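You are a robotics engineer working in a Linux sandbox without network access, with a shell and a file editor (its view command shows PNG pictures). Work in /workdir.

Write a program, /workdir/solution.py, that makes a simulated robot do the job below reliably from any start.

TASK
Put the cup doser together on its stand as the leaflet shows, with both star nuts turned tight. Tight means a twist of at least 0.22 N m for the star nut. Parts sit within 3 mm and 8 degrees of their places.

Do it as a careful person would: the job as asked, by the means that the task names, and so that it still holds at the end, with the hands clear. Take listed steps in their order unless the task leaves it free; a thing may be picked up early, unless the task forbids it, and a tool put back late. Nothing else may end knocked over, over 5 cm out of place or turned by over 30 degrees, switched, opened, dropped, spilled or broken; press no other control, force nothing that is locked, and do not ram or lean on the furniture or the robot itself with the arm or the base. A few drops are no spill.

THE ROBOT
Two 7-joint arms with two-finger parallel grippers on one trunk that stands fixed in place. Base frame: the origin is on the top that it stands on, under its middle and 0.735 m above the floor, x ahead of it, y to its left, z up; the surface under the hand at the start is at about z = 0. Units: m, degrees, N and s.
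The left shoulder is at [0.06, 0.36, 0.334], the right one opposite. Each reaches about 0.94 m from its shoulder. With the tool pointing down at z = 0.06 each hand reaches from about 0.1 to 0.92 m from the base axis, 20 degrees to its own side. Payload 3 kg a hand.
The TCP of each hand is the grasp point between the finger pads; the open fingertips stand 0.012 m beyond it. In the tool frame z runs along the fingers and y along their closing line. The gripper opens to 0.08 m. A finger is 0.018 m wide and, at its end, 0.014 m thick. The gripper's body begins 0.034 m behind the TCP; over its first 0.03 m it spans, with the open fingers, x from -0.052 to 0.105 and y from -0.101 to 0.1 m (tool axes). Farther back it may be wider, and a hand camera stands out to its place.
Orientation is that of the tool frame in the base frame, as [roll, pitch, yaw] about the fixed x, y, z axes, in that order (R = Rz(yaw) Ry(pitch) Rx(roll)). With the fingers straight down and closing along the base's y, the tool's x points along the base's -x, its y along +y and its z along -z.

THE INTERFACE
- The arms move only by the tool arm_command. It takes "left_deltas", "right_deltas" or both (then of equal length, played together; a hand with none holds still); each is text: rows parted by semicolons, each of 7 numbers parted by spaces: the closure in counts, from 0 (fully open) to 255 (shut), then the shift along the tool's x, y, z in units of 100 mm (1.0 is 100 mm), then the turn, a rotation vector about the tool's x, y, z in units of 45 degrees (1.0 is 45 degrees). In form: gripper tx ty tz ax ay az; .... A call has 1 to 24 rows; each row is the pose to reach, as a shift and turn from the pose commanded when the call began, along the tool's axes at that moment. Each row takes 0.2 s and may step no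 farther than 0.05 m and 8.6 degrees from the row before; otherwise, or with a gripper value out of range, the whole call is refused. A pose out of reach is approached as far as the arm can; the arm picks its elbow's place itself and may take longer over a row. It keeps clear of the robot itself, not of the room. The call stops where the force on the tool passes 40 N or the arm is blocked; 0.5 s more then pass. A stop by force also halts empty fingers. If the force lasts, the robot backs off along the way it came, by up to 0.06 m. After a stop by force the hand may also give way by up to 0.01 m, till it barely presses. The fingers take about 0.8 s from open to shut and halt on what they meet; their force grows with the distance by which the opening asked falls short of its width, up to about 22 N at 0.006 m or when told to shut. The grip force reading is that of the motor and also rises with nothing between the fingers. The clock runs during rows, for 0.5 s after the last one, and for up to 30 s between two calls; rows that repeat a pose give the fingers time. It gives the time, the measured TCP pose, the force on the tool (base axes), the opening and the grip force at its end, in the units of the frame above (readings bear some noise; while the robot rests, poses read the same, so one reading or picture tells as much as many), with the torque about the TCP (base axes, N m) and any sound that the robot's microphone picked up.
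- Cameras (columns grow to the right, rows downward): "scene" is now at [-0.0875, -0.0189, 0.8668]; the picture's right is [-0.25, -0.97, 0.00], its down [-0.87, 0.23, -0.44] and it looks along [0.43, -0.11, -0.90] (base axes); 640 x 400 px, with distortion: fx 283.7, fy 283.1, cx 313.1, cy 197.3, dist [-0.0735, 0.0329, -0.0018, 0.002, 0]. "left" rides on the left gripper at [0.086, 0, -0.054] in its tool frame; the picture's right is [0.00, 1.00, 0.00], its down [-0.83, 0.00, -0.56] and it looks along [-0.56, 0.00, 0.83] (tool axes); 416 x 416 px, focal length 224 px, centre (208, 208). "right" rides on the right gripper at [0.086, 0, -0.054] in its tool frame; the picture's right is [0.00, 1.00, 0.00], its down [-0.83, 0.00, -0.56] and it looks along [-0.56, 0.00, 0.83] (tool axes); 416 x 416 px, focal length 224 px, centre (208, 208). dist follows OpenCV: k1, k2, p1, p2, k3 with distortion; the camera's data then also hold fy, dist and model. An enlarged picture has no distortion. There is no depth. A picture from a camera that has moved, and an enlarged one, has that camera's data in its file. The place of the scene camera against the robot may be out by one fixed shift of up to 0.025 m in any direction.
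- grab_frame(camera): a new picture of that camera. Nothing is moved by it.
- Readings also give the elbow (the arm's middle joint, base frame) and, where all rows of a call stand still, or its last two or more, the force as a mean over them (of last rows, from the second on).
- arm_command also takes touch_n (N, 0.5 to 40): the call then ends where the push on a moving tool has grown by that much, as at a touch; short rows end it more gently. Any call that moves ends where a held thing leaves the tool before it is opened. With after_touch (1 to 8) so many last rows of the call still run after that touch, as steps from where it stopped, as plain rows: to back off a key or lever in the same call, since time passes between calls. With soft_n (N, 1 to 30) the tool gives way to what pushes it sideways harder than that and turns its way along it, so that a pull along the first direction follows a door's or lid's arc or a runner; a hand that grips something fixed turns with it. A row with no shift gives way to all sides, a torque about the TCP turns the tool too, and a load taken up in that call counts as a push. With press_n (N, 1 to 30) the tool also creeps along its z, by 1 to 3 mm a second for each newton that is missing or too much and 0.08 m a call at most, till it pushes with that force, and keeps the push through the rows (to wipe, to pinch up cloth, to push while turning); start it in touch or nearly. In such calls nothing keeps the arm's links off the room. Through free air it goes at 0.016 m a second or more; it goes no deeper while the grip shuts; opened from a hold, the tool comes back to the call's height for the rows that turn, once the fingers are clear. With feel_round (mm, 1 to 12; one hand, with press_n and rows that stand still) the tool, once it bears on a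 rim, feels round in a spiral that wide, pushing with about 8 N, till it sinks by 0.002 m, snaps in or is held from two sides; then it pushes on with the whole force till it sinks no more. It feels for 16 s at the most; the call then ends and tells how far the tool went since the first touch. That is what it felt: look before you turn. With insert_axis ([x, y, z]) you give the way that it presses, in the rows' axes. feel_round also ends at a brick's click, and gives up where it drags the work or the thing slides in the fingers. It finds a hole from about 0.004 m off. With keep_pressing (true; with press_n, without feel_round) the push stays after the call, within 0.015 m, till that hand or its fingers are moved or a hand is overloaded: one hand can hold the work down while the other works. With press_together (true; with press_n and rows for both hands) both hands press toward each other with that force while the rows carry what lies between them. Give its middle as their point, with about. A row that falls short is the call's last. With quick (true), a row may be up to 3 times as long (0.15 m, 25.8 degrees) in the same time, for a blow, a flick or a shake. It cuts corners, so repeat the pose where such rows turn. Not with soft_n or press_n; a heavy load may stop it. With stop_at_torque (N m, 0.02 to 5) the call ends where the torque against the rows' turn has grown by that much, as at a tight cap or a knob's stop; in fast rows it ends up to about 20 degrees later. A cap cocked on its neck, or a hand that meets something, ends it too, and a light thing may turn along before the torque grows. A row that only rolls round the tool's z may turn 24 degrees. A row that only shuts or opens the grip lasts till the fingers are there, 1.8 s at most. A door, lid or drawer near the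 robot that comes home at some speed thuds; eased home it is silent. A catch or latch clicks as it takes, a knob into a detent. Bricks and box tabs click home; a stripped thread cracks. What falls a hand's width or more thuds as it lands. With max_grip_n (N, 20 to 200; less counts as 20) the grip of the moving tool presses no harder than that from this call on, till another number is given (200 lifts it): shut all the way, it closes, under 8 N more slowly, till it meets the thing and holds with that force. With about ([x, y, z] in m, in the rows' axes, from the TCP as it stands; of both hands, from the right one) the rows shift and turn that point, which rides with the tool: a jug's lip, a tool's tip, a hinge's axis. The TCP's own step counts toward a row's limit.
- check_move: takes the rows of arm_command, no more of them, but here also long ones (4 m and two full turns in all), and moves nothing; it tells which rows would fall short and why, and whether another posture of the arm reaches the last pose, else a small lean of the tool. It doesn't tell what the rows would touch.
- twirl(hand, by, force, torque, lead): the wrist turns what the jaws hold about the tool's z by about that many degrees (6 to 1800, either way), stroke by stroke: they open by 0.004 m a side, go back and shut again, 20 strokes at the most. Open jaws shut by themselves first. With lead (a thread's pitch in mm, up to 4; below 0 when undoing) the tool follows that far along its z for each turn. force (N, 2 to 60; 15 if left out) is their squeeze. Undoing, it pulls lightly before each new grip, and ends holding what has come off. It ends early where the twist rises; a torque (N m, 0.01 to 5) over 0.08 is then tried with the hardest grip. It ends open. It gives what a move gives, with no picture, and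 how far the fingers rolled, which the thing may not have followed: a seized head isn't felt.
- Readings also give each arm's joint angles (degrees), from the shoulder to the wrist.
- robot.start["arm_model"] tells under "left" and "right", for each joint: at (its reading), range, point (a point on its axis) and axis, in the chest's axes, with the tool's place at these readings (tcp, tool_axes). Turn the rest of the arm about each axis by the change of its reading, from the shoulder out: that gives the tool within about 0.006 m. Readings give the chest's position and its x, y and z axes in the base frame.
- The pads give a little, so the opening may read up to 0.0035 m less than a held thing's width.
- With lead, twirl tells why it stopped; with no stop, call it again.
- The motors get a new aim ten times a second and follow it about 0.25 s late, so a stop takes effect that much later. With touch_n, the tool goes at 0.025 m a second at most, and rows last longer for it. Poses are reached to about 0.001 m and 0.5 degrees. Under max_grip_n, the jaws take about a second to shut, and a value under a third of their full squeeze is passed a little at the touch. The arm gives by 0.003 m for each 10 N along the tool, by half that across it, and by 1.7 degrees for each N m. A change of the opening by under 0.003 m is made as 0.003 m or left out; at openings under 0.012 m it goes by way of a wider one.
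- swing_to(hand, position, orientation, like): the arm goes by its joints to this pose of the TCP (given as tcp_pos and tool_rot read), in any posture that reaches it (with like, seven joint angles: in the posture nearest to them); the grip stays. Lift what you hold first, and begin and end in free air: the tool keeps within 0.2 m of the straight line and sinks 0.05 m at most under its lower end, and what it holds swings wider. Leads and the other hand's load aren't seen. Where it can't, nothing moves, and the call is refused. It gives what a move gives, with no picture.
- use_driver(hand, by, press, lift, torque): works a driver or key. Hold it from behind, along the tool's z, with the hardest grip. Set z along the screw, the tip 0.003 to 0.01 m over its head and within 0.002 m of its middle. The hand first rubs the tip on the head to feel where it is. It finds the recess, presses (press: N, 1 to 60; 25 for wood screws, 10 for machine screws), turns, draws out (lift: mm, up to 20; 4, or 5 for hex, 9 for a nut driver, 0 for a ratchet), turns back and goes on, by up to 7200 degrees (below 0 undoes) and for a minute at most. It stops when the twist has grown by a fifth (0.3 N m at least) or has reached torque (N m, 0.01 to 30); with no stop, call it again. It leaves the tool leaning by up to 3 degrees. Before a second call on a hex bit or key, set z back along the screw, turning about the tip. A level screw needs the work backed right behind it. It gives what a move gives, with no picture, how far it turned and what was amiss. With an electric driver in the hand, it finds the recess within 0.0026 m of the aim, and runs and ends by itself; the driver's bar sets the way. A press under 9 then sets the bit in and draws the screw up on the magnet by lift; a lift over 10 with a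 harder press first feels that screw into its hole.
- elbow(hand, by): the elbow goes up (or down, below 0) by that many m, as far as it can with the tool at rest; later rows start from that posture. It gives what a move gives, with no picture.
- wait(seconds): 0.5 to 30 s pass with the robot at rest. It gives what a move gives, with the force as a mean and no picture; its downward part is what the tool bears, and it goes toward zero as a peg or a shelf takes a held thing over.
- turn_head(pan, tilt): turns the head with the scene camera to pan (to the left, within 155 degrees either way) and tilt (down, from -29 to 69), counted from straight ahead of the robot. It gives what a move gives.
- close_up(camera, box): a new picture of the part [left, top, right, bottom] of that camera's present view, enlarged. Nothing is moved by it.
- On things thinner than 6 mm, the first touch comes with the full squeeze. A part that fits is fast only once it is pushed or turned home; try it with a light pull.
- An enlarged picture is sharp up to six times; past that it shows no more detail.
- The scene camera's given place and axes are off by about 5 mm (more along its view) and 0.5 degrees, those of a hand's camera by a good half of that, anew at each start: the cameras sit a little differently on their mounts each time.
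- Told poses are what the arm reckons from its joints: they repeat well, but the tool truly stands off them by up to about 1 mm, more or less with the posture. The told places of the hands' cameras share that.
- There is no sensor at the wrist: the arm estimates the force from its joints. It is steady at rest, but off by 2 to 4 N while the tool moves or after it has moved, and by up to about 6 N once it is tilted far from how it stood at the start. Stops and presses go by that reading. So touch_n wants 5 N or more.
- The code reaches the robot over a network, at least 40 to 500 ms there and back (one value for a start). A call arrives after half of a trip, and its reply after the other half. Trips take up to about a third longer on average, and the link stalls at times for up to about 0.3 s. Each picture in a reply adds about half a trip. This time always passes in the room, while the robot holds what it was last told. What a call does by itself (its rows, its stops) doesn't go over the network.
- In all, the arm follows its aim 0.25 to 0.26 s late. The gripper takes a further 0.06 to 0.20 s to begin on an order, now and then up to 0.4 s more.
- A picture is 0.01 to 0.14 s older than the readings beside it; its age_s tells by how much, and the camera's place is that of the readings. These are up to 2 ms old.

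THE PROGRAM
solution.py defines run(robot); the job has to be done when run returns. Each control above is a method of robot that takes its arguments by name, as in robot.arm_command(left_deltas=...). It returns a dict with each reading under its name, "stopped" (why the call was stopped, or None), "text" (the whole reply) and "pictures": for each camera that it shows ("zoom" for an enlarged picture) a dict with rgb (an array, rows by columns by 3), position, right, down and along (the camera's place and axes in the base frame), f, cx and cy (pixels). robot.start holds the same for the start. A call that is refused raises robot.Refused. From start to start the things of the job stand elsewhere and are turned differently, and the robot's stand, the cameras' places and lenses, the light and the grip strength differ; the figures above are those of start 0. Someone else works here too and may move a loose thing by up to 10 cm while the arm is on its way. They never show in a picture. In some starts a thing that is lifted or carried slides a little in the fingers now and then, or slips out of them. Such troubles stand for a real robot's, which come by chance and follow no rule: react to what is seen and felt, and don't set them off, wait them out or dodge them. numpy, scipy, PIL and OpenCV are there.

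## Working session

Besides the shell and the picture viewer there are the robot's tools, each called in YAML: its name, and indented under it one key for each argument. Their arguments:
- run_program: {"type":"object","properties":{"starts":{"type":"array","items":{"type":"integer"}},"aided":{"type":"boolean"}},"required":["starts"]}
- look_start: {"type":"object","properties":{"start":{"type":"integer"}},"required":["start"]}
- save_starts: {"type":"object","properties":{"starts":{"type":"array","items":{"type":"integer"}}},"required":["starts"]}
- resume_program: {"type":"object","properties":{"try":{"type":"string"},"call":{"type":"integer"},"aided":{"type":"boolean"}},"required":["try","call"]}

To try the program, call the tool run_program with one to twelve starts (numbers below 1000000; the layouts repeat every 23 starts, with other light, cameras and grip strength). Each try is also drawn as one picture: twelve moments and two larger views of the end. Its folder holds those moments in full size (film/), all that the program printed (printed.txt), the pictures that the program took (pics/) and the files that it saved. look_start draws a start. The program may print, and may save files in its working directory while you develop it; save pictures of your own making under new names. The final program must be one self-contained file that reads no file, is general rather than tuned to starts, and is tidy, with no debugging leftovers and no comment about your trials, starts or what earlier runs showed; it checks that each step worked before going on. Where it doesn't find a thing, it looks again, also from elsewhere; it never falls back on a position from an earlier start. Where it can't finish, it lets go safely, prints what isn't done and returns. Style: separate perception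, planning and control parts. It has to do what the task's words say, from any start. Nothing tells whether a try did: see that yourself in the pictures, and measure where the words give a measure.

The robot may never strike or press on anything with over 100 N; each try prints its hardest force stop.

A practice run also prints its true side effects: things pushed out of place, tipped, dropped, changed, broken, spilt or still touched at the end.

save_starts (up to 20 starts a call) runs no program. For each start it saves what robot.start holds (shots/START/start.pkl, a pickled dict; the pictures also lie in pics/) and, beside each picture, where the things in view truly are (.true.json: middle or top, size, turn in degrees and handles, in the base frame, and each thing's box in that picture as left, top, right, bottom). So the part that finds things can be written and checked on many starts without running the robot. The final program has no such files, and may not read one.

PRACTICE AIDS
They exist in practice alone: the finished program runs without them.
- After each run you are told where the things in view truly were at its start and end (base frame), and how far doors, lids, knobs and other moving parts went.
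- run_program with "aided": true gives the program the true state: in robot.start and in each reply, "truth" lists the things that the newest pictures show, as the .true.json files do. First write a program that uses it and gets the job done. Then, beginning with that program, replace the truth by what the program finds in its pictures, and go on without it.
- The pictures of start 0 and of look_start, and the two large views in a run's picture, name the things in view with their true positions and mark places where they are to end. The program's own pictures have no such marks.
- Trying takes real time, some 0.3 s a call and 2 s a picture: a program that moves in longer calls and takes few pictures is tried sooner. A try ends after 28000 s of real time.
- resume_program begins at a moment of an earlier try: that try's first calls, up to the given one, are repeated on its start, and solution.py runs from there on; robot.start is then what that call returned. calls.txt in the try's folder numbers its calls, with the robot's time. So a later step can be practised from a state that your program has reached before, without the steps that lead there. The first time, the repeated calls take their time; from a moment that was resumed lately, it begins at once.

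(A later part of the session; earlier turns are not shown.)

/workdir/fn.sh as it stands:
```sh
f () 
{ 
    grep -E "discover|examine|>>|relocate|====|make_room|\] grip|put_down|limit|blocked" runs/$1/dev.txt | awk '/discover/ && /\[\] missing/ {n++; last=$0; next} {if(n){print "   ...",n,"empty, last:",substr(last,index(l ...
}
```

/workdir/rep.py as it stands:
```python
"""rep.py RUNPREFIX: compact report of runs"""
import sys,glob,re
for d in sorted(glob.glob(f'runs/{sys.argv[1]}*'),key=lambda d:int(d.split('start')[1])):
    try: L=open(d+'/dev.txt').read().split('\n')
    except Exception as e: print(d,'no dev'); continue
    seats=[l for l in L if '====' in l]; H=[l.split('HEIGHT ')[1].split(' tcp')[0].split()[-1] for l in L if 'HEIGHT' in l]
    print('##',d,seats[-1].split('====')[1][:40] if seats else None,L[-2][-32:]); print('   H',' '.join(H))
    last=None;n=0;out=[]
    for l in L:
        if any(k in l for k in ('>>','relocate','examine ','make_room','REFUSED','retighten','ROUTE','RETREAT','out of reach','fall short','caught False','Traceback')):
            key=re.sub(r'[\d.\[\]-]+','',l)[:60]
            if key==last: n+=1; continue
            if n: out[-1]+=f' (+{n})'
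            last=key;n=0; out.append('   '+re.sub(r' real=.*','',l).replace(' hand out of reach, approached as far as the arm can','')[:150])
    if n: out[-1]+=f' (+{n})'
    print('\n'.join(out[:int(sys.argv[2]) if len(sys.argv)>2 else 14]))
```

run_program:
  starts: [300,301,302,303,304,305,306,307,308,309,310,311]

```text
start 300: the program ran to its end; ended at 1550 s after 765 calls; force stops 0; side effects: none; picture: runs/035_start300/film.png
truly, at the start (base frame, m): thrust ring middle [0.247, -0.254, 0.005], turned -90.0 degrees; cup disc middle [0.304, 0.161, 0.013], turned -179.0 degrees; dose spacer middle [0.195, -0.167, 0.007], turned -100.0 degrees; liner disc middle [0.389, -0.325, 0.013], turned 76.0 degrees; dosing cup middle [0.236, -0.053, 0.019], turned 85.0 degrees; cup liner middle [0.494, -0.122, 0.02], turned -167.0 degrees; dosing cup middle [0.502, 0.226, 0.019], turned -83.0 degrees; cup liner middle [0.614, -0.584, 0.02], turned -126.0 degrees; dosing cup middle [0.197, 0.003, 0.019], turned -172.0 degrees; cup liner middle [0.624, -0.408, 0.02], turned -41.0 degrees; dosing cup middle [0.335, 0.043, 0.019], turned 10.0 degrees; cup liner middle [0.447, -0.568, 0.02], turned 107.0 degrees; dosing cup middle [0.156, 0.182, 0.019], turned -22.0 degrees; cup liner middle [0.418, -0.47, 0.02], turned -64.0 degrees; dosing cup middle [0.5, 0.135, 0.019], turned -121.0 degrees; cup liner middle [0.528, -0.294, 0.02], turned -50.0 degrees
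truly, at the end (base frame, m): cup disc middle [0.39, -0.09, 0.039], turned 150.0 degrees; liner disc middle [0.39, -0.09, 0.079], turned 90.0 degrees; cup liner middle [0.343, -0.118, 0.062], turned 101.0 degrees; dosing cup middle [0.39, -0.035, 0.037], turned 97.0 degrees; cup liner middle [0.39, -0.036, 0.062], turned -38.0 degrees; cup liner middle [0.391, -0.145, 0.062], turned -12.0 degrees; dosing cup middle [0.39, -0.145, 0.037], turned -160.0 degrees; cup liner middle [0.439, -0.062, 0.062], turned 167.0 degrees; cup liner middle [0.343, -0.062, 0.062], turned 26.0 degrees; dosing cup middle [0.438, -0.062, 0.037], turned 14.0 degrees; cup liner middle [0.439, -0.118, 0.062], turned -82.0 degrees; post sleeve middle [0.39, -0.202, 0.048], turned -93.0 degrees; leaf scraper middle [0.391, -0.171, 0.093], turned -92.0 degrees; star nut middle [0.39, -0.09, 0.103], turned -33.0 degrees; star nut middle [0.39, -0.202, 0.114], turned -61.0 degrees; tasting cup middle [0.128, 0.9, 0.017], turned -90.0 degrees
[758] >> The cup doser is assembled. 1 [765] END real 2044 cpu 124

start 301: the program ran to its end; ended at 1545 s after 810 calls; force stops 0; side effects: none; picture: runs/035_start301/film.png
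truly, at the start (base frame, m): thrust ring middle [0.299, 0.388, 0.005], turned 120.0 degrees; cup disc middle [0.425, 0.155, 0.013], turned -90.0 degrees; dose spacer middle [0.535, -0.195, 0.007], turned -125.0 degrees; liner disc middle [0.391, -0.316, 0.013], turned -104.0 degrees; dosing cup middle [0.386, 0.329, 0.019], turned -37.0 degrees; cup liner middle [0.451, -0.564, 0.02], turned -121.0 degrees; dosing cup middle [0.216, 0.223, 0.019], turned 153.0 degrees; dosing cup middle [0.179, 0.122, 0.019], turned -27.0 degrees; cup liner middle [0.445, -0.47, 0.02], turned 40.0 degrees; dosing cup middle [0.569, 0.207, 0.019], turned -59.0 degrees; cup liner middle [0.233, -0.217, 0.02], turned 103.0 degrees; dosing cup middle [0.275, 0.31, 0.019], turned -85.0 degrees; cup liner middle [0.219, -0.389, 0.02], turned 124.0 degrees; dosing cup middle [0.263, 0.129, 0.019], turned 97.0 degrees; cup liner middle [0.62, -0.521, 0.02], turned -78.0 degrees; post sleeve middle [0.608, -0.434, 0.036], turned -111.0 degrees
truly, at the end (base frame, m): cup disc middle [0.39, -0.09, 0.039], turned -90.0 degrees; liner disc middle [0.39, -0.09, 0.079], turned -90.0 degrees; dosing cup middle [0.343, -0.062, 0.037], turned 39.0 degrees; cup liner middle [0.438, -0.062, 0.062], turned -61.0 degrees; cup liner middle [0.343, -0.118, 0.062], turned -74.0 degrees; cup liner middle [0.391, -0.145, 0.062], turned 85.0 degrees; dosing cup middle [0.439, -0.117, 0.037], turned -150.0 degrees; cup liner middle [0.391, -0.035, 0.062], turned 131.0 degrees; dosing cup middle [0.342, -0.117, 0.037], turned -44.0 degrees; cup liner middle [0.343, -0.063, 0.062], turned -71.0 degrees; dosing cup middle [0.391, -0.145, 0.037], turned 54.0 degrees; cup liner middle [0.438, -0.117,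 0.062], turned -93.0 degrees; post sleeve middle [0.391, -0.202, 0.048], turned -69.0 degrees; leaf scraper middle [0.39, -0.171, 0.093], turned -91.0 degrees; star nut middle [0.39, -0.202, 0.114], turned -176.0 degrees; star nut middle [0.39, -0.09, 0.103], turned 37.0 degrees
[800] >> The cup doser is assembled. 1 [808] END real 2048 cpu 131

start 302: the program ran to its end; ended at 2048 s after 1006 calls; force stops 0; side effects: none; picture: runs/035_start302/film.png
truly, at the start (base frame, m): thrust ring middle [0.022, 0.219, 0.005], turned 47.0 degrees; cup disc middle [0.351, 0.269, 0.013], turned -76.0 degrees; dose spacer middle [0.003, -0.121, 0.007], turned 58.0 degrees; liner disc middle [0.295, -0.254, 0.013], turned -83.0 degrees; dosing cup middle [0.175, 0.144, 0.019], turned -59.0 degrees; cup liner middle [0.2, -0.091, 0.02], turned 156.0 degrees; dosing cup middle [0.605, 0.446, 0.019], turned 7.0 degrees; cup liner middle [0.375, -0.379, 0.02], turned 167.0 degrees; dosing cup middle [0.292, 0.565, 0.019], turned -37.0 degrees; cup liner middle [0.33, -0.463, 0.02], turned 175.0 degrees; dosing cup middle [0.434, 0.436, 0.019], turned -38.0 degrees; cup liner middle [0.433, -0.371, 0.02], turned -105.0 degrees; dosing cup middle [0.238, 0.5, 0.019], turned 102.0 degrees; cup liner middle [0.505, -0.344, 0.02], turned -78.0 degrees; dosing cup middle [0.332, 0.409, 0.019], turned -171.0 degrees; cup liner middle [0.471, -0.482, 0.02], turned 100.0 degrees
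truly, at the end (base frame, m): cup disc middle [0.34, 0.06, 0.039], turned -30.0 degrees; liner disc middle [0.34, 0.06, 0.079], turned -30.0 degrees; cup liner middle [0.34, 0.005, 0.062], turned -174.0 degrees; dosing cup middle [0.389, 0.033, 0.037], turned 35.0 degrees; cup liner middle [0.293, 0.088, 0.062], turned -118.0 degrees; dosing cup middle [0.341, 0.115, 0.037], turned 101.0 degrees; cup liner middle [0.293, 0.032, 0.062], turned -10.0 degrees; dosing cup middle [0.388, 0.087, 0.037], turned 53.0 degrees; cup liner middle [0.34, 0.116, 0.062], turned -43.0 degrees; dosing cup middle [0.293, 0.032, 0.037], turned 127.0 degrees; cup liner middle [0.388, 0.033, 0.062], turned 58.0 degrees; dosing cup middle [0.293, 0.087, 0.037], turned 100.0 degrees; cup liner middle [0.388, 0.088, 0.062], turned 146.0 degrees; post sleeve middle [0.34, -0.052, 0.048], turned 28.0 degrees; leaf scraper middle [0.34, -0.021, 0.093], turned -91.0 degrees; star nut middle [0.34, -0.052, 0.114], turned 29.0 degrees
[98] >> Trying again: the star nut is no longer where it was.
[859] >> Trying again: the star nut slipped out of the fingers.
[1000] >> The cup doser is assembled. 3 [1006] END real 2705 cpu 284

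start 303: the program ran to its end; ended at 1721 s after 821 calls; force stops 0; side effects: none; picture: runs/035_start303/film.png
truly, at the start (base frame, m): thrust ring middle [0.219, 0.104, 0.005], turned -69.0 degrees; cup disc middle [0.375, 0.253, 0.013], turned 88.0 degrees; dose spacer middle [0.671, -0.251, 0.007], turned -15.0 degrees; liner disc middle [0.445, -0.286, 0.013], turned -86.0 degrees; dosing cup middle [0.536, 0.391, 0.019], turned -65.0 degrees; cup liner middle [0.218, -0.282, 0.02], turned 117.0 degrees; dosing cup middle [0.243, 0.259, 0.019], turned 107.0 degrees; cup liner middle [0.382, -0.486, 0.02], turned -27.0 degrees; dosing cup middle [0.091, 0.2, 0.019], turned 24.0 degrees; cup liner middle [0.301, -0.179, 0.02], turned 130.0 degrees; dosing cup middle [0.11, 0.029, 0.019], turned 16.0 degrees; cup liner middle [0.174, -0.108, 0.02], turned 80.0 degrees; dosing cup middle [0.42, 0.4, 0.019], turned -135.0 degrees; cup liner middle [0.279, -0.326, 0.02], turned 17.0 degrees; dosing cup middle [0.299, 0.43, 0.019], turned 157.0 degrees; post sleeve middle [0.506, -0.133, 0.036], turned -32.0 degrees
truly, at the end (base frame, m): cup disc middle [0.39, 0.01, 0.039], turned 90.0 degrees; liner disc middle [0.39, 0.01, 0.079], turned -30.0 degrees; dosing cup middle [0.437, 0.038, 0.037], turned 42.0 degrees; cup liner middle [0.391, 0.065, 0.062], turned 147.0 degrees; dosing cup middle [0.438, -0.018, 0.037], turned -16.0 degrees; cup liner middle [0.391, -0.045, 0.062], turned 33.0 degrees; dosing cup middle [0.342, 0.038, 0.037], turned 106.0 degrees; cup liner middle [0.437, -0.018, 0.062], turned -141.0 degrees; dosing cup middle [0.391, -0.045, 0.037], turned -28.0 degrees; cup liner middle [0.438, 0.037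, 0.062], turned 98.0 degrees; dosing cup middle [0.391, 0.065, 0.037], turned 29.0 degrees; cup liner middle [0.343, 0.037, 0.062], turned -31.0 degrees; dosing cup middle [0.342, -0.018, 0.037], turned 62.0 degrees; cup liner middle [0.343, -0.017, 0.062], turned -12.0 degrees; post sleeve middle [0.389, -0.102, 0.048], turned 15.0 degrees; leaf scraper middle [0.39, -0.071, 0.093], turned -91.0 degrees
[94] >> Trying again: the dosing cup is no longer where it was.
[816] >> The cup doser is assembled. 2 [821] END real 2243 cpu 157

start 304: the program ran to its end; ended at 1997 s after 916 calls; force stops 0; side effects: none; picture: runs/035_start304/film.png
truly, at the start (base frame, m): thrust ring middle [0.271, 0.395, 0.005], turned 13.0 degrees; cup disc middle [0.401, 0.336, 0.013], turned -82.0 degrees; dose spacer middle [0.114, -0.179, 0.007], turned 89.0 degrees; liner disc middle [0.441, -0.192, 0.013], turned 9.0 degrees; dosing cup middle [0.237, 0.088, 0.019], turned -105.0 degrees; cup liner middle [0.305, -0.251, 0.02], turned 125.0 degrees; cup liner middle [0.138, 0.04, 0.02], turned -3.0 degrees; dosing cup middle [0.463, 0.627, 0.019], turned -125.0 degrees; cup liner middle [0.291, -0.314, 0.02], turned 149.0 degrees; cup liner middle [0.182, -0.075, 0.02], turned 144.0 degrees; dosing cup middle [0.481, 0.5, 0.019], turned 86.0 degrees; cup liner middle [0.541, -0.409, 0.02], turned 21.0 degrees; dosing cup middle [0.285, 0.47, 0.019], turned -140.0 degrees; cup liner middle [0.605, -0.326, 0.02], turned -34.0 degrees; post sleeve middle [0.521, 0.063, 0.036], turned 100.0 degrees; leaf scraper middle [0.534, 0.196, 0.01], turned -68.0 degrees
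truly, at the end (base frame, m): thrust ring middle [0.39, 0.109, 0.021], turned 143.0 degrees; cup disc middle [0.39, 0.11, 0.039], turned -150.0 degrees; liner disc middle [0.39, 0.11, 0.079], turned 31.0 degrees; cup liner middle [0.438, 0.083, 0.062], turned 83.0 degrees; dosing cup middle [0.343, 0.082, 0.037], turned 162.0 degrees; cup liner middle [0.343, 0.082, 0.062], turned 175.0 degrees; dosing cup middle [0.438, 0.083, 0.037], turned -108.0 degrees; cup liner middle [0.438, 0.138, 0.062], turned -45.0 degrees; dosing cup middle [0.343, 0.137, 0.037], turned -154.0 degrees; cup liner middle [0.391, 0.055, 0.062], turned -170.0 degrees; dosing cup middle [0.391, 0.055, 0.037], turned -126.0 degrees; cup liner middle [0.343, 0.137, 0.062], turned 95.0 degrees; dosing cup middle [0.389, 0.165, 0.038], turned -143.0 degrees; cup liner middle [0.39, 0.164, 0.062], turned 31.0 degrees; post sleeve middle [0.39, -0.002, 0.048], turned 13.0 degrees; leaf scraper middle [0.391, 0.029, 0.093], turned -92.0 degrees
[189] >> Trying again: the cup disc is no longer where it was.
[910] >> The cup doser is assembled. 2 [916] END real 2436 cpu 155

start 305: the program ran to its end; ended at 3236 s after 1544 calls; force stops 0; side effects: none; picture: runs/035_start305/film.png
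truly, at the start (base frame, m): cup disc middle [0.373, 0.233, 0.013], turned -68.0 degrees; dose spacer middle [0.509, -0.096, 0.007], turned 172.0 degrees; liner disc middle [0.239, -0.431, 0.013], turned -117.0 degrees; dosing cup middle [0.575, 0.355, 0.019], turned -156.0 degrees; cup liner middle [0.395, -0.415, 0.02], turned -2.0 degrees; dosing cup middle [0.227, 0.279, 0.019], turned -100.0 degrees; cup liner middle [0.381, -0.308, 0.02], turned 171.0 degrees; dosing cup middle [0.518, 0.468, 0.019], turned -164.0 degrees; cup liner middle [0.629, -0.301, 0.02], turned -25.0 degrees; dosing cup middle [0.205, 0.381, 0.019], turned 143.0 degrees; cup liner middle [0.528, -0.498, 0.02], turned -153.0 degrees; dosing cup middle [0.487, 0.385, 0.019], turned -47.0 degrees; cup liner middle [0.264, -0.16, 0.02], turned 68.0 degrees; dosing cup middle [0.42, 0.411, 0.019], turned -80.0 degrees; cup liner middle [0.323, -0.267, 0.02], turned 103.0 degrees; post sleeve middle [0.158, -0.088, 0.036], turned -102.0 degrees
truly, at the end (base frame, m): cup disc middle [0.39, 0.01, 0.039], turned -89.0 degrees; liner disc middle [0.39, 0.01, 0.079], turned 92.0 degrees; dosing cup middle [0.392, -0.045, 0.037], turned 14.0 degrees; cup liner middle [0.344, -0.018, 0.062], turned 142.0 degrees; dosing cup middle [0.342, 0.036, 0.037], turned 66.0 degrees; cup liner middle [0.439, -0.016, 0.062], turned 116.0 degrees; dosing cup middle [0.437, 0.039, 0.037], turned -71.0 degrees; cup liner middle [0.389, 0.065, 0.062], turned 20.0 degrees; dosing cup middle [0.343, -0.019, 0.037], turned -69.0 degrees; cup liner middle [0.436, 0.039, 0.062], turned -105.0 degrees; dosing cup middle [0.439, -0.017, 0.037], turned -5.0 degrees; cup liner middle [0.392, -0.045, 0.062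], turned 83.0 degrees; dosing cup middle [0.388, 0.065, 0.037], turned 72.0 degrees; cup liner middle [0.342, 0.036, 0.062], turned 34.0 degrees; post sleeve middle [0.391, -0.102, 0.048], turned -115.0 degrees; leaf scraper middle [0.39, -0.071, 0.093], turned -91.0 degrees
[1148] >> Trying again: the star nut slipped out of the fingers.
[1187] >> Trying again: the star nut slipped out of the fingers.
[1283] >> Trying again: the star nut is no longer where it was.
[1538] >> The cup doser is assembled. 9 [1543] END real 4017 cpu 869

start 306: the program ran to its end; ended at 1843 s after 902 calls; force stops 0; side effects: none; picture: runs/035_start306/film.png
truly, at the start (base frame, m): thrust ring middle [0.229, 0.107, 0.005], turned 63.0 degrees; cup disc middle [0.376, 0.368, 0.013], turned -87.0 degrees; dose spacer middle [0.254, -0.163, 0.007], turned -19.0 degrees; liner disc middle [0.404, -0.168, 0.013], turned -91.0 degrees; dosing cup middle [0.178, -0.002, 0.019], turned 168.0 degrees; cup liner middle [0.14, -0.085, 0.02], turned 37.0 degrees; dosing cup middle [0.363, 0.55, 0.019], turned 47.0 degrees; cup liner middle [0.156, -0.252, 0.02], turned 86.0 degrees; dosing cup middle [0.292, 0.572, 0.019], turned 90.0 degrees; cup liner middle [0.213, -0.244, 0.02], turned -174.0 degrees; dosing cup middle [0.704, 0.37, 0.019], turned 36.0 degrees; cup liner middle [0.422, -0.405, 0.02], turned 91.0 degrees; dosing cup middle [0.514, 0.595, 0.019], turned -163.0 degrees; cup liner middle [0.323, -0.304, 0.02], turned 137.0 degrees; dosing cup middle [0.202, 0.413, 0.019], turned -10.0 degrees; cup liner middle [0.483, -0.35, 0.02], turned -2.0 degrees
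truly, at the end (base frame, m): cup disc middle [0.39, 0.11, 0.039], turned -90.0 degrees; liner disc middle [0.39, 0.11, 0.079], turned -89.0 degrees; dosing cup middle [0.39, 0.055, 0.038], turned 95.0 degrees; cup liner middle [0.439, 0.084, 0.064], turned -36.0 degrees; dosing cup middle [0.39, 0.165, 0.037], turned -180.0 degrees; cup liner middle [0.343, 0.081, 0.062], turned 71.0 degrees; dosing cup middle [0.342, 0.137, 0.037], turned -90.0 degrees; cup liner middle [0.342, 0.137, 0.062], turned 163.0 degrees; dosing cup middle [0.439, 0.083, 0.037], turned 81.0 degrees; cup liner middle [0.389, 0.166, 0.062], turned 149.0 degrees; dosing cup middle [0.438, 0.138, 0.037], turned -89.0 degrees; cup liner middle [0.391, 0.055, 0.062], turned 163.0 degrees; dosing cup middle [0.342, 0.082, 0.037], turned -44.0 degrees; cup liner middle [0.438, 0.138, 0.062], turned 31.0 degrees; post sleeve middle [0.39, -0.001, 0.048], turned -113.0 degrees; leaf scraper middle [0.391, 0.029, 0.093], turned -92.0 degrees
[127] >> Trying again: the thrust ring is no longer where it was.
[896] >> The cup doser is assembled. 2 [902] END real 2378 cpu 153

start 307: the program ran to its end; ended at 1659 s after 821 calls; force stops 0; side effects: none; picture: runs/035_start307/film.png
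truly, at the start (base frame, m): thrust ring middle [0.197, -0.015, 0.005], turned -102.0 degrees; cup disc middle [0.427, 0.187, 0.013], turned -55.0 degrees; dose spacer middle [0.324, -0.519, 0.007], turned 55.0 degrees; liner disc middle [0.393, -0.39, 0.013], turned -87.0 degrees; dosing cup middle [0.128, -0.026, 0.019], turned -72.0 degrees; cup liner middle [0.272, -0.339, 0.02], turned 39.0 degrees; dosing cup middle [0.216, -0.113, 0.019], turned 24.0 degrees; dosing cup middle [0.292, 0.347, 0.019], turned 155.0 degrees; cup liner middle [0.333, -0.251, 0.02], turned 175.0 degrees; dosing cup middle [0.106, 0.069, 0.019], turned 88.0 degrees; cup liner middle [0.594, -0.514, 0.02], turned 72.0 degrees; dosing cup middle [0.49, 0.418, 0.019], turned 13.0 degrees; cup liner middle [0.472, -0.512, 0.02], turned -131.0 degrees; dosing cup middle [0.368, 0.409, 0.019], turned -130.0 degrees; cup liner middle [0.473, -0.634, 0.02], turned -45.0 degrees; post sleeve middle [0.656, -0.376, 0.036], turned 76.0 degrees
truly, at the end (base frame, m): cup disc middle [0.39, -0.09, 0.039], turned -90.0 degrees; liner disc middle [0.39, -0.09, 0.079], turned -30.0 degrees; dosing cup middle [0.343, -0.062, 0.037], turned -27.0 degrees; cup liner middle [0.343, -0.062, 0.062], turned -112.0 degrees; cup liner middle [0.343, -0.117, 0.062], turned -87.0 degrees; dosing cup middle [0.343, -0.117, 0.037], turned -157.0 degrees; cup liner middle [0.391, -0.036, 0.062], turned 175.0 degrees; cup liner middle [0.438, -0.117, 0.062], turned 55.0 degrees; dosing cup middle [0.438, -0.117, 0.037], turned 47.0 degrees; cup liner middle [0.39, -0.144, 0.062], turned -83.0 degrees; cup liner middle [0.438, -0.062, 0.062], turned 14.0 degrees; post sleeve middle [0.39, -0.201, 0.048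], turned 77.0 degrees; leaf scraper middle [0.391, -0.171, 0.093], turned -91.0 degrees; star nut middle [0.39, -0.202, 0.114], turned 122.0 degrees; star nut middle [0.39, -0.09, 0.103], turned -84.0 degrees; tasting cup middle [0.128, 0.9, 0.017], turned -90.0 degrees
[218] >> Trying again: the dosing cup slipped out of the fingers.
[812] >> The cup doser is assembled. 2 [820] END real 2213 cpu 159

start 308: the program ran to its end; ended at 1607 s after 786 calls; force stops 0; side effects: none; picture: runs/035_start308/film.png
truly, at the start (base frame, m): thrust ring middle [0.235, -0.188, 0.005], turned -62.0 degrees; cup disc middle [0.433, 0.1, 0.013], turned -18.0 degrees; dose spacer middle [0.225, -0.323, 0.007], turned 34.0 degrees; liner disc middle [0.408, -0.497, 0.013], turned 89.0 degrees; dosing cup middle [0.159, -0.064, 0.019], turned 20.0 degrees; cup liner middle [0.559, -0.514, 0.02], turned -76.0 degrees; dosing cup middle [0.334, -0.042, 0.019], turned 105.0 degrees; dosing cup middle [0.273, -0.011, 0.019], turned -88.0 degrees; cup liner middle [0.555, -0.634, 0.02], turned 145.0 degrees; dosing cup middle [0.441, 0.286, 0.019], turned 161.0 degrees; cup liner middle [0.364, -0.744, 0.02], turned -25.0 degrees; dosing cup middle [0.074, 0.124, 0.019], turned -125.0 degrees; cup liner middle [0.308, -0.65, 0.02], turned 56.0 degrees; dosing cup middle [0.219, 0.104, 0.019], turned 20.0 degrees; cup liner middle [0.399, -0.653, 0.02], turned 84.0 degrees; post sleeve middle [0.532, -0.307, 0.036], turned -140.0 degrees
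truly, at the end (base frame, m): cup disc middle [0.39, -0.19, 0.039], turned -30.0 degrees; liner disc middle [0.39, -0.19, 0.079], turned 151.0 degrees; cup liner middle [0.39, -0.245, 0.062], turned -30.0 degrees; dosing cup middle [0.39, -0.245, 0.037], turned -58.0 degrees; cup liner middle [0.343, -0.217, 0.062], turned -45.0 degrees; cup liner middle [0.438, -0.217, 0.062], turned 116.0 degrees; dosing cup middle [0.39, -0.135, 0.037], turned -18.0 degrees; cup liner middle [0.39, -0.135, 0.062], turned 51.0 degrees; dosing cup middle [0.343, -0.218, 0.037], turned 85.0 degrees; cup liner middle [0.343, -0.163, 0.062], turned 178.0 degrees; dosing cup middle [0.343, -0.163, 0.037], turned 79.0 degrees; cup liner middle [0.438, -0.162, 0.062], turned 159.0 degrees; post sleeve middle [0.39, -0.302, 0.048], turned -125.0 degrees; leaf scraper middle [0.39, -0.271, 0.093], turned -91.0 degrees; star nut middle [0.39, -0.302, 0.114], turned 70.0 degrees; star nut middle [0.39, -0.19, 0.103], turned -66.0 degrees
[613] >> Trying again: the right hand was stopped on its way.
[619] >> Trying again: the right hand cannot go in that way.
[781] >> The cup doser is assembled. 3 [785] END real 2116 cpu 132

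start 309: the program ran to its end; ended at 2226 s after 997 calls; force stops 0; side effects: none; picture: runs/035_start309/film.png
truly, at the start (base frame, m): thrust ring middle [0.233, -0.059, 0.005], turned -9.0 degrees; cup disc middle [0.429, 0.09, 0.013], turned -97.0 degrees; dose spacer middle [0.105, -0.145, 0.007], turned 164.0 degrees; liner disc middle [0.396, -0.438, 0.013], turned -6.0 degrees; dosing cup middle [0.272, 0.102, 0.019], turned -9.0 degrees; cup liner middle [0.319, -0.756, 0.02], turned -71.0 degrees; dosing cup middle [0.085, -0.01, 0.019], turned 28.0 degrees; cup liner middle [0.203, -0.326, 0.02], turned 30.0 degrees; dosing cup middle [0.39, 0.33, 0.019], turned 172.0 degrees; dosing cup middle [0.491, 0.249, 0.019], turned -120.0 degrees; dosing cup middle [0.278, 0.008, 0.019], turned -125.0 degrees; dosing cup middle [0.58, 0.128, 0.019], turned -12.0 degrees; cup liner middle [0.564, -0.548, 0.02], turned -111.0 degrees; post sleeve middle [0.386, -0.614, 0.036], turned -177.0 degrees; leaf scraper middle [0.533, -0.255, 0.01], turned -61.0 degrees; star nut middle [0.232, -0.246, 0.011], turned -172.0 degrees
truly, at the end (base frame, m): cup disc middle [0.39, -0.19, 0.039], turned -90.0 degrees; liner disc middle [0.39, -0.19, 0.079], turned 30.0 degrees; cup liner middle [0.439, -0.217, 0.062], turned -87.0 degrees; dosing cup middle [0.343, -0.217, 0.037], turned 130.0 degrees; cup liner middle [0.438, -0.163, 0.062], turned 125.0 degrees; dosing cup middle [0.343, -0.163, 0.037], turned -112.0 degrees; cup liner middle [0.343, -0.218, 0.062], turned -49.0 degrees; dosing cup middle [0.391, -0.136, 0.037], turned -107.0 degrees; cup liner middle [0.39, -0.135, 0.062], turned 162.0 degrees; cup liner middle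 [0.343, -0.162, 0.062], turned 8.0 degrees; dosing cup middle [0.439, -0.217, 0.037], turned -104.0 degrees; cup liner middle [0.391, -0.245, 0.062], turned -82.0 degrees; post sleeve middle [0.391, -0.301, 0.048], turned -105.0 degrees; leaf scraper middle [0.391, -0.27, 0.093], turned -92.0 degrees; star nut middle [0.39, -0.302, 0.114], turned -48.0 degrees; star nut middle [0.39, -0.19, 0.103], turned 131.0 degrees
[105] >> Trying again: the scraper is no longer where it was.
[151] >> Trying again: the scraper slipped out of the fingers.
[430] >> Trying again: the dosing cup slipped out of the fingers.
[988] >> The cup doser is assembled. 4 [997] END real 2935 cpu 384

start 310: the program ran to its end; ended at 1568 s after 734 calls; force stops 0; side effects: none; picture: runs/035_start310/film.png
truly, at the start (base frame, m): thrust ring middle [0.258, -0.002, 0.005], turned -142.0 degrees; cup disc middle [0.406, 0.085, 0.013], turned -83.0 degrees; dose spacer middle [0.238, -0.339, 0.007], turned -76.0 degrees; liner disc middle [0.375, -0.524, 0.013], turned -12.0 degrees; dosing cup middle [0.353, 0.301, 0.019], turned 72.0 degrees; dosing cup middle [0.166, -0.198, 0.019], turned -118.0 degrees; cup liner middle [0.477, -0.71, 0.02], turned 173.0 degrees; dosing cup middle [0.275, 0.194, 0.019], turned -115.0 degrees; cup liner middle [0.661, -0.596, 0.02], turned 10.0 degrees; dosing cup middle [0.27, 0.077, 0.019], turned 115.0 degrees; cup liner middle [0.577, -0.552, 0.02], turned -29.0 degrees; dosing cup middle [0.176, 0.217, 0.019], turned -127.0 degrees; dosing cup middle [0.461, -0.066, 0.019], turned -4.0 degrees; cup liner middle [0.593, -0.429, 0.02], turned -139.0 degrees; post sleeve middle [0.525, -0.224, 0.036], turned 52.0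 degrees; leaf scraper middle [0.588, 0.21, 0.01], turned -55.0 degrees
truly, at the end (base frame, m): cup disc middle [0.39, -0.19, 0.039], turned -149.0 degrees; liner disc middle [0.39, -0.19, 0.079], turned 32.0 degrees; dosing cup middle [0.388, -0.135, 0.037], turned 89.0 degrees; cup liner middle [0.343, -0.219, 0.062], turned -83.0 degrees; cup liner middle [0.388, -0.135, 0.062], turned -91.0 degrees; cup liner middle [0.438, -0.161, 0.062], turned 56.0 degrees; dosing cup middle [0.439, -0.216, 0.037], turned 15.0 degrees; cup liner middle [0.439, -0.216, 0.062], turned -43.0 degrees; dosing cup middle [0.341, -0.164, 0.037], turned -66.0 degrees; cup liner middle [0.341, -0.164, 0.062], turned 163.0 degrees; dosing cup middle [0.392, -0.245, 0.037], turned -21.0 degrees; cup liner middle [0.392, -0.246, 0.062], turned -109.0 degrees; post sleeve middle [0.389, -0.302, 0.048], turned 74.0 degrees; leaf scraper middle [0.39, -0.271, 0.093], turned -91.0 degrees; star nut middle [0.39, -0.19, 0.103], turned -61.0 degrees; star nut middle [0.39, -0.302, 0.114], turned -12.0 degrees
[725] >> The cup doser is assembled. 1 [734] END real 2148 cpu 128

start 311: the program ran to its end; ended at 1769 s after 834 calls; force stops 0; side effects: none; picture: runs/035_start311/film.png
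truly, at the start (base frame, m): cup disc middle [0.431, 0.432, 0.013], turned -86.0 degrees; dose spacer middle [0.089, -0.016, 0.007], turned 102.0 degrees; liner disc middle [0.424, -0.084, 0.013], turned 150.0 degrees; dosing cup middle [0.227, 0.237, 0.019], turned 55.0 degrees; cup liner middle [0.219, 0.065, 0.02], turned 129.0 degrees; dosing cup middle [0.477, 0.602, 0.019], turned 170.0 degrees; cup liner middle [0.229, 0.131, 0.02], turned 26.0 degrees; dosing cup middle [0.567, 0.56, 0.019], turned -151.0 degrees; cup liner middle [0.344, -0.318, 0.02], turned 135.0 degrees; dosing cup middle [0.276, 0.496, 0.019], turned 14.0 degrees; cup liner middle [0.406, -0.287, 0.02], turned 71.0 degrees; dosing cup middle [0.645, 0.559, 0.019], turned -108.0 degrees; cup liner middle [0.273, -0.233, 0.02], turned 41.0 degrees; dosing cup middle [0.279, 0.572, 0.019], turned -36.0 degrees; cup liner middle [0.281, -0.159, 0.02], turned 3.0 degrees; post sleeve middle [0.527, 0.247, 0.036], turned -146.0 degrees
truly, at the end (base frame, m): cup disc middle [0.39, 0.21, 0.039], turned -150.0 degrees; liner disc middle [0.39, 0.21, 0.079], turned 151.0 degrees; cup liner middle [0.343, 0.237, 0.062], turned 158.0 degrees; dosing cup middle [0.437, 0.238, 0.037], turned -115.0 degrees; cup liner middle [0.343, 0.182, 0.062], turned 12.0 degrees; dosing cup middle [0.39, 0.155, 0.037], turned -59.0 degrees; cup liner middle [0.39, 0.265, 0.062], turned 166.0 degrees; dosing cup middle [0.343, 0.182, 0.037], turned 174.0 degrees; cup liner middle [0.438, 0.238, 0.062], turned 44.0 degrees; dosing cup middle [0.438, 0.182, 0.037], turned -72.0 degrees; cup liner middle [0.439, 0.183, 0.062], turned -4.0 degrees; cup liner middle [0.39, 0.155, 0.062], turned 32.0 degrees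; post sleeve middle [0.391, 0.098, 0.048], turned -179.0 degrees; leaf scraper middle [0.391, 0.13, 0.093], turned -92.0 degrees; star nut middle [0.39, 0.21, 0.103], turned 41.0 degrees; star nut middle [0.39, 0.098, 0.114], turned 97.0 degrees
[378] >> Trying again: the left hand was stopped on its way.
[384] >> Trying again: the left hand cannot go in that way.
[828] >> The cup doser is assembled. 3 [834] END real 2285 cpu 148
```

```bash
cd /workdir; cp -r src src_035; python3 rep.py 035 | cut -c1-220; for d in runs/035_start*; do echo $d $(grep -c "rose to the torque" $d/dev.txt) $(grep "HEIGHT star nut" $d/dev.txt | awk '{print $5}') L $(grep "HEIGHT cup liner" $d/dev.txt | awk '{print $5}'); done
```

```text
## runs/035_start300  19 star nut t=1268.5 real=1807 cpu=119 [765] END real 2044 cpu 124
   H 0.2 -0.6 0.3 -0.1 -1.4 -1.3 -1.4 -1.4 -0.7 -0.8 0.5 0.5 0.9 0.9 -0.2 -0.3 1.2 0.9 0.4 1.2
   [33] relocate scraper [0.524, -0.023] t=58.0
   [685] relocate star nut [0.229, -0.408] t=1268.5
   [758] >> The cup doser is assembled.
## runs/035_start301  19 star nut t=1320.1 real=1851 cpu=127 [808] END real 2048 cpu 131
   H 1.1 2.1 -0.2 -1.9 0.5 -1.0 -3.7 -1.6 -1.5 0.1 0.9 0.4 0.6 0.1 0.5 -1.1 -0.7 0.8 -0.1 1.3
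   [54] relocate scraper [0.545, -0.064] t=112.8
   [106] relocate thrust ring [0.3, 0.389] t=201.9
   [313] relocate dosing cup [0.273, 0.311] t=502.9
   [405] REFUSED swing_to was refused: it found no way there; nothing moved {'hand': 'right', 'position': array([ 0.341, -0.403,  0.145]), 'like': array(
   [573] relocate cup liner [0.218, -0.39] t=873.4
   [603] REFUSED swing_to was refused: it found no way there; nothing moved {'hand': 'left', 'position': array([ 0.3  , -0.325,  0.115]), 'like': array([
   [633] relocate cup liner [0.241, -0.554] t=958.8
   [800] >> The cup doser is assembled.
## runs/035_start302  19 star nut t=1777.9 real=2443 cpu=279 [1006] END real 2705 cpu 284
   H 1.3 -0.5 0.2 -2.8 -0.7 -2.0 -1.4 -1.8 -1.1 -0.9 0.7 -1.0 0.1 0.2 0.6 -0.3 -0.6 0.9 0.2 2.2
   [77] relocate star nut [0.179, 0.263] t=156.0
   [98] >> Trying again: the star nut is no longer where it was.
   [137] relocate thrust ring [0.02, 0.22] t=252.1
   [324] relocate dosing cup [0.332, 0.407] t=561.8 (+1)
   [465] relocate dose spacer [0.002, -0.119] t=807.9
   [859] >> Trying again: the star nut slipped out of the fingers.
   [884] examine star nut [0.146, 0.053] t=1514.2
   [948] relocate star nut [0.224, 0.331] t=1777.9
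   [1000] >> The cup doser is assembled.
## runs/035_start303  19 star nut t=1495.9 real=2050 cpu=153 [821] END real 2243 cpu 157
   H -0.1 0.6 0.1 -2.2 -1.8 -1.7 -2.0 -1.6 -2.6 0.6 0.8 -0.6 -1.3 -0.0 0.8 2.2 1.1 1.3 -0.3 1.2
   [53] relocate scraper [0.507, 0.086] t=128.0
   [75] relocate dosing cup [0.11, 0.031] t=164.6
   [94] >> Trying again: the dosing cup is no longer where it was.
   [285] relocate dosing cup [0.091, 0.202] t=522.9 (+1)
   [555] relocate cup liner [0.217, -0.282] t=974.9 (+2)
   [816] >> The cup doser is assembled.
## runs/035_start304  19 star nut t=1771.4 real=2227 cpu=150 [916] END real 2436 cpu 155
   H 2.1 -1.6 -0.1 -1.5 -0.4 -1.6 -2.1 -0.9 0.5 -1.3 0.4 0.4 -2.3 -0.4 -1.3 -0.1 -0.0 1.2 -0.0 0.9
   [70] relocate scraper [0.535, 0.195] t=157.3
   [116] relocate thrust ring [0.274, 0.396] t=243.6
   [189] >> Trying again: the cup disc is no longer where it was.
   [324] relocate dosing cup [0.285, 0.47] t=622.4 (+2)
   [910] >> The cup doser is assembled.
## runs/035_start305  19 star nut t=2407.3 real=3040 cpu=375 [1543] END real 4017 cpu 869
   H 1.4 0.5 -0.5 -1.6 -1.6 0.4 -1.5 -1.5 -2.3 -0.3 0.3 -0.5 0.0 -0.2 -0.8 -2.2 1.2 0.9 0.2 0.8
   [73] relocate scraper [0.522, 0.099] t=166.4
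   [141] relocate thrust ring [0.216, 0.485] t=288.5
   [156] >> Trying again: the thrust ring slipped out of the fingers.
   [175] examine thrust ring [0.21, 0.163] t=339.6
   [196] >> Trying again: the thrust ring slipped out of the fingers.
   [215] examine thrust ring [0.244, 0.127] t=401.4
   [406] relocate dosing cup [0.229, 0.282] t=729.0
   [425] REFUSED swing_to was refused: it found no way there; nothing moved {'hand': 'right', 'position': array([0.243, 0.287, 0.114]), 'like': array([60
   [469] relocate dosing cup [0.205, 0.381] t=838.8
   [490] >> Trying again: the dosing cup slipped out of the fingers.
   [511] examine dosing cup [0.439, 0.275] lean 95 t=891.5
   [517] relocate dosing cup [0.437, 0.275] lean 95 t=932.6
   [607] relocate liner disc [0.236, -0.429] t=1087.6
   [649] >> Trying again: the liner disc slipped out of the fingers.
## runs/035_start306  19 star nut t=1614.9 real=2159 cpu=147 [902] END real 2378 cpu 153
   H 0.6 1.5 -0.3 -1.2 -1.7 0.1 -1.2 -1.7 -2.2 -1.2 0.5 -1.1 3.2 3.3 3.0 -0.6 0.5 -0.0 -1.7 1.4 0.6 1.2
   [127] >> Trying again: the thrust ring is no longer where it was.
   [319] relocate dosing cup [0.199, 0.415] t=567.0
   [648] relocate cup liner [0.212, -0.245] t=1109.0 (+1)
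   [896] >> The cup doser is assembled.
## runs/035_start307  19 star nut t=1435.2 real=2017 cpu=154 [820] END real 2213 cpu 159
   H 0.8 0.1 -0.3 -0.9 -1.6 -0.8 -1.8 -1.4 -1.9 -0.6 0.6 -0.7 -0.2 -0.1 1.6 0.1 -0.8 1.5 0.2 1.2
   [218] >> Trying again: the dosing cup slipped out of the fingers.
   [235] examine dosing cup [0.213, -0.113] t=414.4
   [320] relocate dosing cup [0.292, 0.345] t=563.7
   [584] relocate cup liner [0.273, -0.34] t=965.9
   [610] REFUSED swing_to was refused: it found no way there; nothing moved {'hand': 'left', 'position': array([ 0.301, -0.325,  0.115]), 'like': array([
   [638] relocate cup liner [0.144, -0.569] t=1057.5
   [812] >> The cup doser is assembled.
## runs/035_start308  19 star nut t=1383.9 real=1915 cpu=127 [785] END real 2116 cpu 132
   H 0.5 0.9 -1.7 -2.3 -1.2 -2.2 -1.9 -0.8 -2.6 -0.7 0.7 -1.6 -0.6 -0.7 -0.8 -1.7 1.5 1.1 0.4 1.2
   [332] relocate dose spacer [0.226, -0.323] t=584.6
   [570] REFUSED swing_to was refused: it found no way there; nothing moved {'hand': 'right', 'position': array([ 0.325, -0.406,  0.181]), 'like': array(
   [613]   extra {'t': 1024.6, 'right': "row 1 (row 1: the arm would meet the robot's body; short by 0.008 m and 0.0 degrees)"}
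   [613] >> Trying again: the right hand was stopped on its way.
   [617]   extra {'right hand would fall short': "row 2, 3 (row 2: the arm would meet the robot's body; short by 0.01 m and 0.0 degrees; another posture  (+1)
   [619] >> Trying again: the right hand cannot go in that way.
   [726]   call arm_command right {'press_n': 5} stopped: None [0.39, -0.1903, 0.1237] F [-0.8, 0.0, 0.3] T [0.15, 0.1, -0.02] w 0.0333 {'t': 1192.9, 'ri
   [728]   caught False [(0.1237, 0.3), (0.1237, 0.3), (0.1314, -1.0), (0.1259, -1.2)]
   [781] >> The cup doser is assembled.
## runs/035_start309  19 star nut t=1997.0 real=2712 cpu=380 [997] END real 2935 cpu 384
   H 1.9 -0.7 -0.3 -0.5 -1.2 -1.2 -2.3 -0.7 0.1 -0.7 0.7 0.3 0.3 0.7 -1.3 -0.9 0.7 1.0 -0.1 0.4
   [86] relocate scraper [0.534, -0.256] t=201.9
   [105] >> Trying again: the scraper is no longer where it was.
   [105] relocate cup liner [0.203, -0.327] t=241.3
   [137] relocate scraper [0.518, -0.281] t=315.7
   [151] >> Trying again: the scraper slipped out of the fingers.
   [168] examine scraper [0.527, -0.259] t=366.7
   [174] relocate scraper [0.526, -0.257] t=383.0
   [416] relocate dosing cup [0.083, -0.007] t=815.7
   [430] >> Trying again: the dosing cup slipped out of the fingers.
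   [443] examine dosing cup [0.176, 0.0] lean 95 t=864.0
   [449] relocate dosing cup [0.176, 0.0] lean 95 t=909.7
   [695] relocate cup liner [0.19, -0.532] t=1364.8 (+2)
   [988] >> The cup doser is assembled.
## runs/035_start310  19 star nut t=1342.7 real=1955 cpu=123 [734] END real 2148 cpu 128
   H -0.6 -0.9 -0.4 -1.2 -0.4 0.6 -1.2 -1.8 -1.9 -0.4 0.4 -1.1 0.4 -0.5 -1.2 0.3 -1.6 0.6 0.3 1.4
   [291] relocate dose spacer [0.237, -0.341] t=544.8
   [550] relocate cup liner [0.194, -0.462] t=959.1
   [725] >> The cup doser is assembled.
## runs/035_start311  19 star nut t=1521.8 real=2070 cpu=144 [834] END real 2285 cpu 148
   H 0.7 1.7 -0.1 -2.1 -0.6 -1.0 -2.9 -1.6 -1.6 -0.6 0.6 -0.8 -0.6 -0.4 0.2 -0.7 0.4 1.8 0.4 1.4
   [70] relocate star nut [0.205, 0.354] t=152.0
   [337] relocate dosing cup [0.275, 0.496] t=614.7
   [378]   extra {'t': 683.3, 'left': "row 1 (row 1: the arm would meet the robot's body; short by 0.007 m and 0.0 degrees)"}
   [378] >> Trying again: the left hand was stopped on its way.
   [382]   extra {'left hand would fall short': "row 2, 3 (row 2: the arm would meet the robot's body; short by 0.012 m and 0.0 degrees; another posture  (+1)
   [384] >> Trying again: the left hand cannot go in that way.
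   [412] relocate dose spacer [0.088, -0.015] t=744.5
   [686] relocate scraper [0.665, 0.45] t=1208.5
   [828] >> The cup doser is assembled.
runs/035_start300 2 0.4 1.2 L 0.5 0.9 0.9 -0.2 -0.3 1.2
runs/035_start301 2 -0.1 1.3 L 0.4 0.6 0.1 0.5 -1.1 -0.7
runs/035_start302 2 0.2 2.2 L -1.0 0.1 0.2 0.6 -0.3 -0.6
runs/035_start303 2 -0.3 1.2 L -0.6 -1.3 -0.0 0.8 2.2 1.1
runs/035_start304 2 -0.0 0.9 L 0.4 -2.3 -0.4 -1.3 -0.1 -0.0
runs/035_start305 2 0.2 0.8 L -0.5 0.0 -0.2 -0.8 -2.2 1.2
runs/035_start306 2 0.6 1.2 L -1.1 3.2 3.3 3.0 -0.6 0.5 -0.0 -1.7
runs/035_start307 2 0.2 1.2 L -0.7 -0.2 -0.1 1.6 0.1 -0.8
runs/035_start308 2 0.4 1.2 L -1.6 -0.6 -0.7 -0.8 -1.7 1.5
runs/035_start309 2 -0.1 0.4 L 0.3 0.3 0.7 -1.3 -0.9 0.7
runs/035_start310 2 0.3 1.4 L -1.1 0.4 -0.5 -1.2 0.3 -1.6
runs/035_start311 2 0.4 1.4 L -0.8 -0.6 -0.4 0.2 -0.7 0.4
```

```bash
cd /workdir; . ./fn.sh; f 035_start305 | grep -v "====" | sed -n '/slipped/,$p' | grep -v "grip .*tilt 0$" | cut -c1-130 | head -70
```

```text
[156] >> Trying again: the thrust ring slipped out of the fingers.
[175] examine thrust ring [0.21, 0.163] t=339.6
[185]   discover p28 1 ['thrust ring [0.21, 0.163]'] missing [] cpu 1
[196] >> Trying again: the thrust ring slipped out of the fingers.
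[215] examine thrust ring [0.244, 0.127] t=401.4
[226]   discover p40 1 ['thrust ring [0.244, 0.127]'] missing [] cpu 1
[406] relocate dosing cup [0.229, 0.282] t=729.0
[427] grip right dosing cup [0.227, 0.279] cost 3.0 tilt 10
[433] put_down  t=780.0
[469] relocate dosing cup [0.205, 0.381] t=838.8
[476] grip right dosing cup [0.205, 0.381] cost 5.5 tilt 30
[482] put_down  t=859.5
[490] >> Trying again: the dosing cup slipped out of the fingers.
   ... 1 empty, last: missing ['dosing cup'] cpu 7
[511] examine dosing cup [0.439, 0.275] lean 95 t=891.5
[517]   discover p93 5 ['dosing cup [0.439, 0.275] lean 95'] missing [] cpu 112
[517] relocate dosing cup [0.437, 0.275] lean 95 t=932.6
[538] grip right dosing cup [0.436, 0.275] lean 95 cost 8.1 tilt 17
[544] put_down  t=982.3
[607] relocate liner disc [0.236, -0.429] t=1087.6
[639] grip left liner disc [0.239, -0.43] cost 5.4 tilt 24
[645] put_down  t=1154.5
[649] >> Trying again: the liner disc slipped out of the fingers.
[669] examine liner disc [0.277, -0.314] t=1180.7
[677]   discover p121 1 ['liner disc [0.277, -0.314]'] missing ['cup liner'] cpu 9
[677] examine cup liner [0.344, -0.154] lean 81 t=1206.8
[681]   discover p121 5 ['cup liner [0.344, -0.154] lean 81'] missing [] cpu 16
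[681] relocate cup liner [0.345, -0.154] lean 81 t=1225.4
[691] grip left cup liner [0.345, -0.155] lean 81 cost 58.6 tilt 10
[697] put_down  t=1253.2
[706] relocate liner disc [0.28, -0.314] t=1272.7
[714] grip left liner disc [0.28, -0.315] cost 2.2 tilt 10
[720] put_down  t=1296.0
[884] >> Trying again: the cup liner slipped out of the fingers.
   ... 1 empty, last: missing ['cup liner'] cpu 0
[898] examine cup liner [0.482, -0.155] lean 81 t=1575.4
[904]   discover p161 5 ['cup liner [0.482, -0.155] lean 81'] missing [] cpu 18
[941] relocate cup liner [0.193, -0.04] lean 81 t=1662.5
[947] grip right cup liner [0.194, -0.039] lean 81 cost 11.9 tilt 24
[953] put_down  t=1686.0
[996] relocate cup liner [0.484, -0.154] lean 81 t=1760.7
[1010] put_down  t=1783.0
[1017] relocate cup liner [0.467, -0.239] lean 81 t=1797.0
[1029] put_down  t=1815.0
[1148] >> Trying again: the star nut slipped out of the fingers.
[1166] examine star nut [0.227, 0.045] t=2032.9
[1176]   discover p210 1 ['star nut [0.227, 0.045]'] missing [] cpu 4
[1187] >> Trying again: the star nut slipped out of the fingers.
[1204] examine star nut [0.063, 0.085] t=2097.6
[1214]   discover p222 1 ['star nut [0.063, 0.085]'] missing [] cpu 4
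[1248] relocate star nut [0.061, 0.081] lean 180 t=2349.2
[1259] grip right star nut [0.06, 0.081] lean 180 cost 52.3 tilt 30
[1265] put_down  t=2377.1
[1275] relocate star nut [0.205, 0.091] lean 90 t=2399.5
   ... 1 empty, last: missing ['star nut'] cpu 1
[1283] >> Trying again: the star nut is no longer where it was.
   ... 2 empty, last: missing ['star nut'] cpu 79
[1309] examine star nut [0.204, 0.114] t=2476.8
[1313]   discover p251 1 ['star nut [0.204, 0.114]'] missing ['star nut'] cpu 2
[1313] examine star nut [0.211, 0.1] lean 180 t=2481.0
[1317]   discover p251 5 ['star nut [0.211, 0.1] lean 180'] missing ['star nut'] cpu 26
   ... 5 empty, last: missing ['star nut'] cpu 1
[1353] examine star nut [0.206, 0.104] lean 180 t=2570.7
[1357]   discover p256 5 ['star nut [0.206, 0.104] lean 180'] missing ['star nut'] cpu 10
   ... 8 empty, last: missing ['star nut'] cpu 3
[1416] examine star nut [0.195, 0.09] t=2709.6
[1424] examine star nut [0.264, -0.345] t=2723.4
[1428] examine star nut [0.009, -0.236] t=2728.4
[1432]   discover p262 1 ['star nut [0.195, 0.09]', 'star nut [0.264, -0.345]', 'star nut [0.009, -0.236]'] missing ['star nut'] c
[1432] examine star nut [0.2, 0.095] lean 90 t=2732.4
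```

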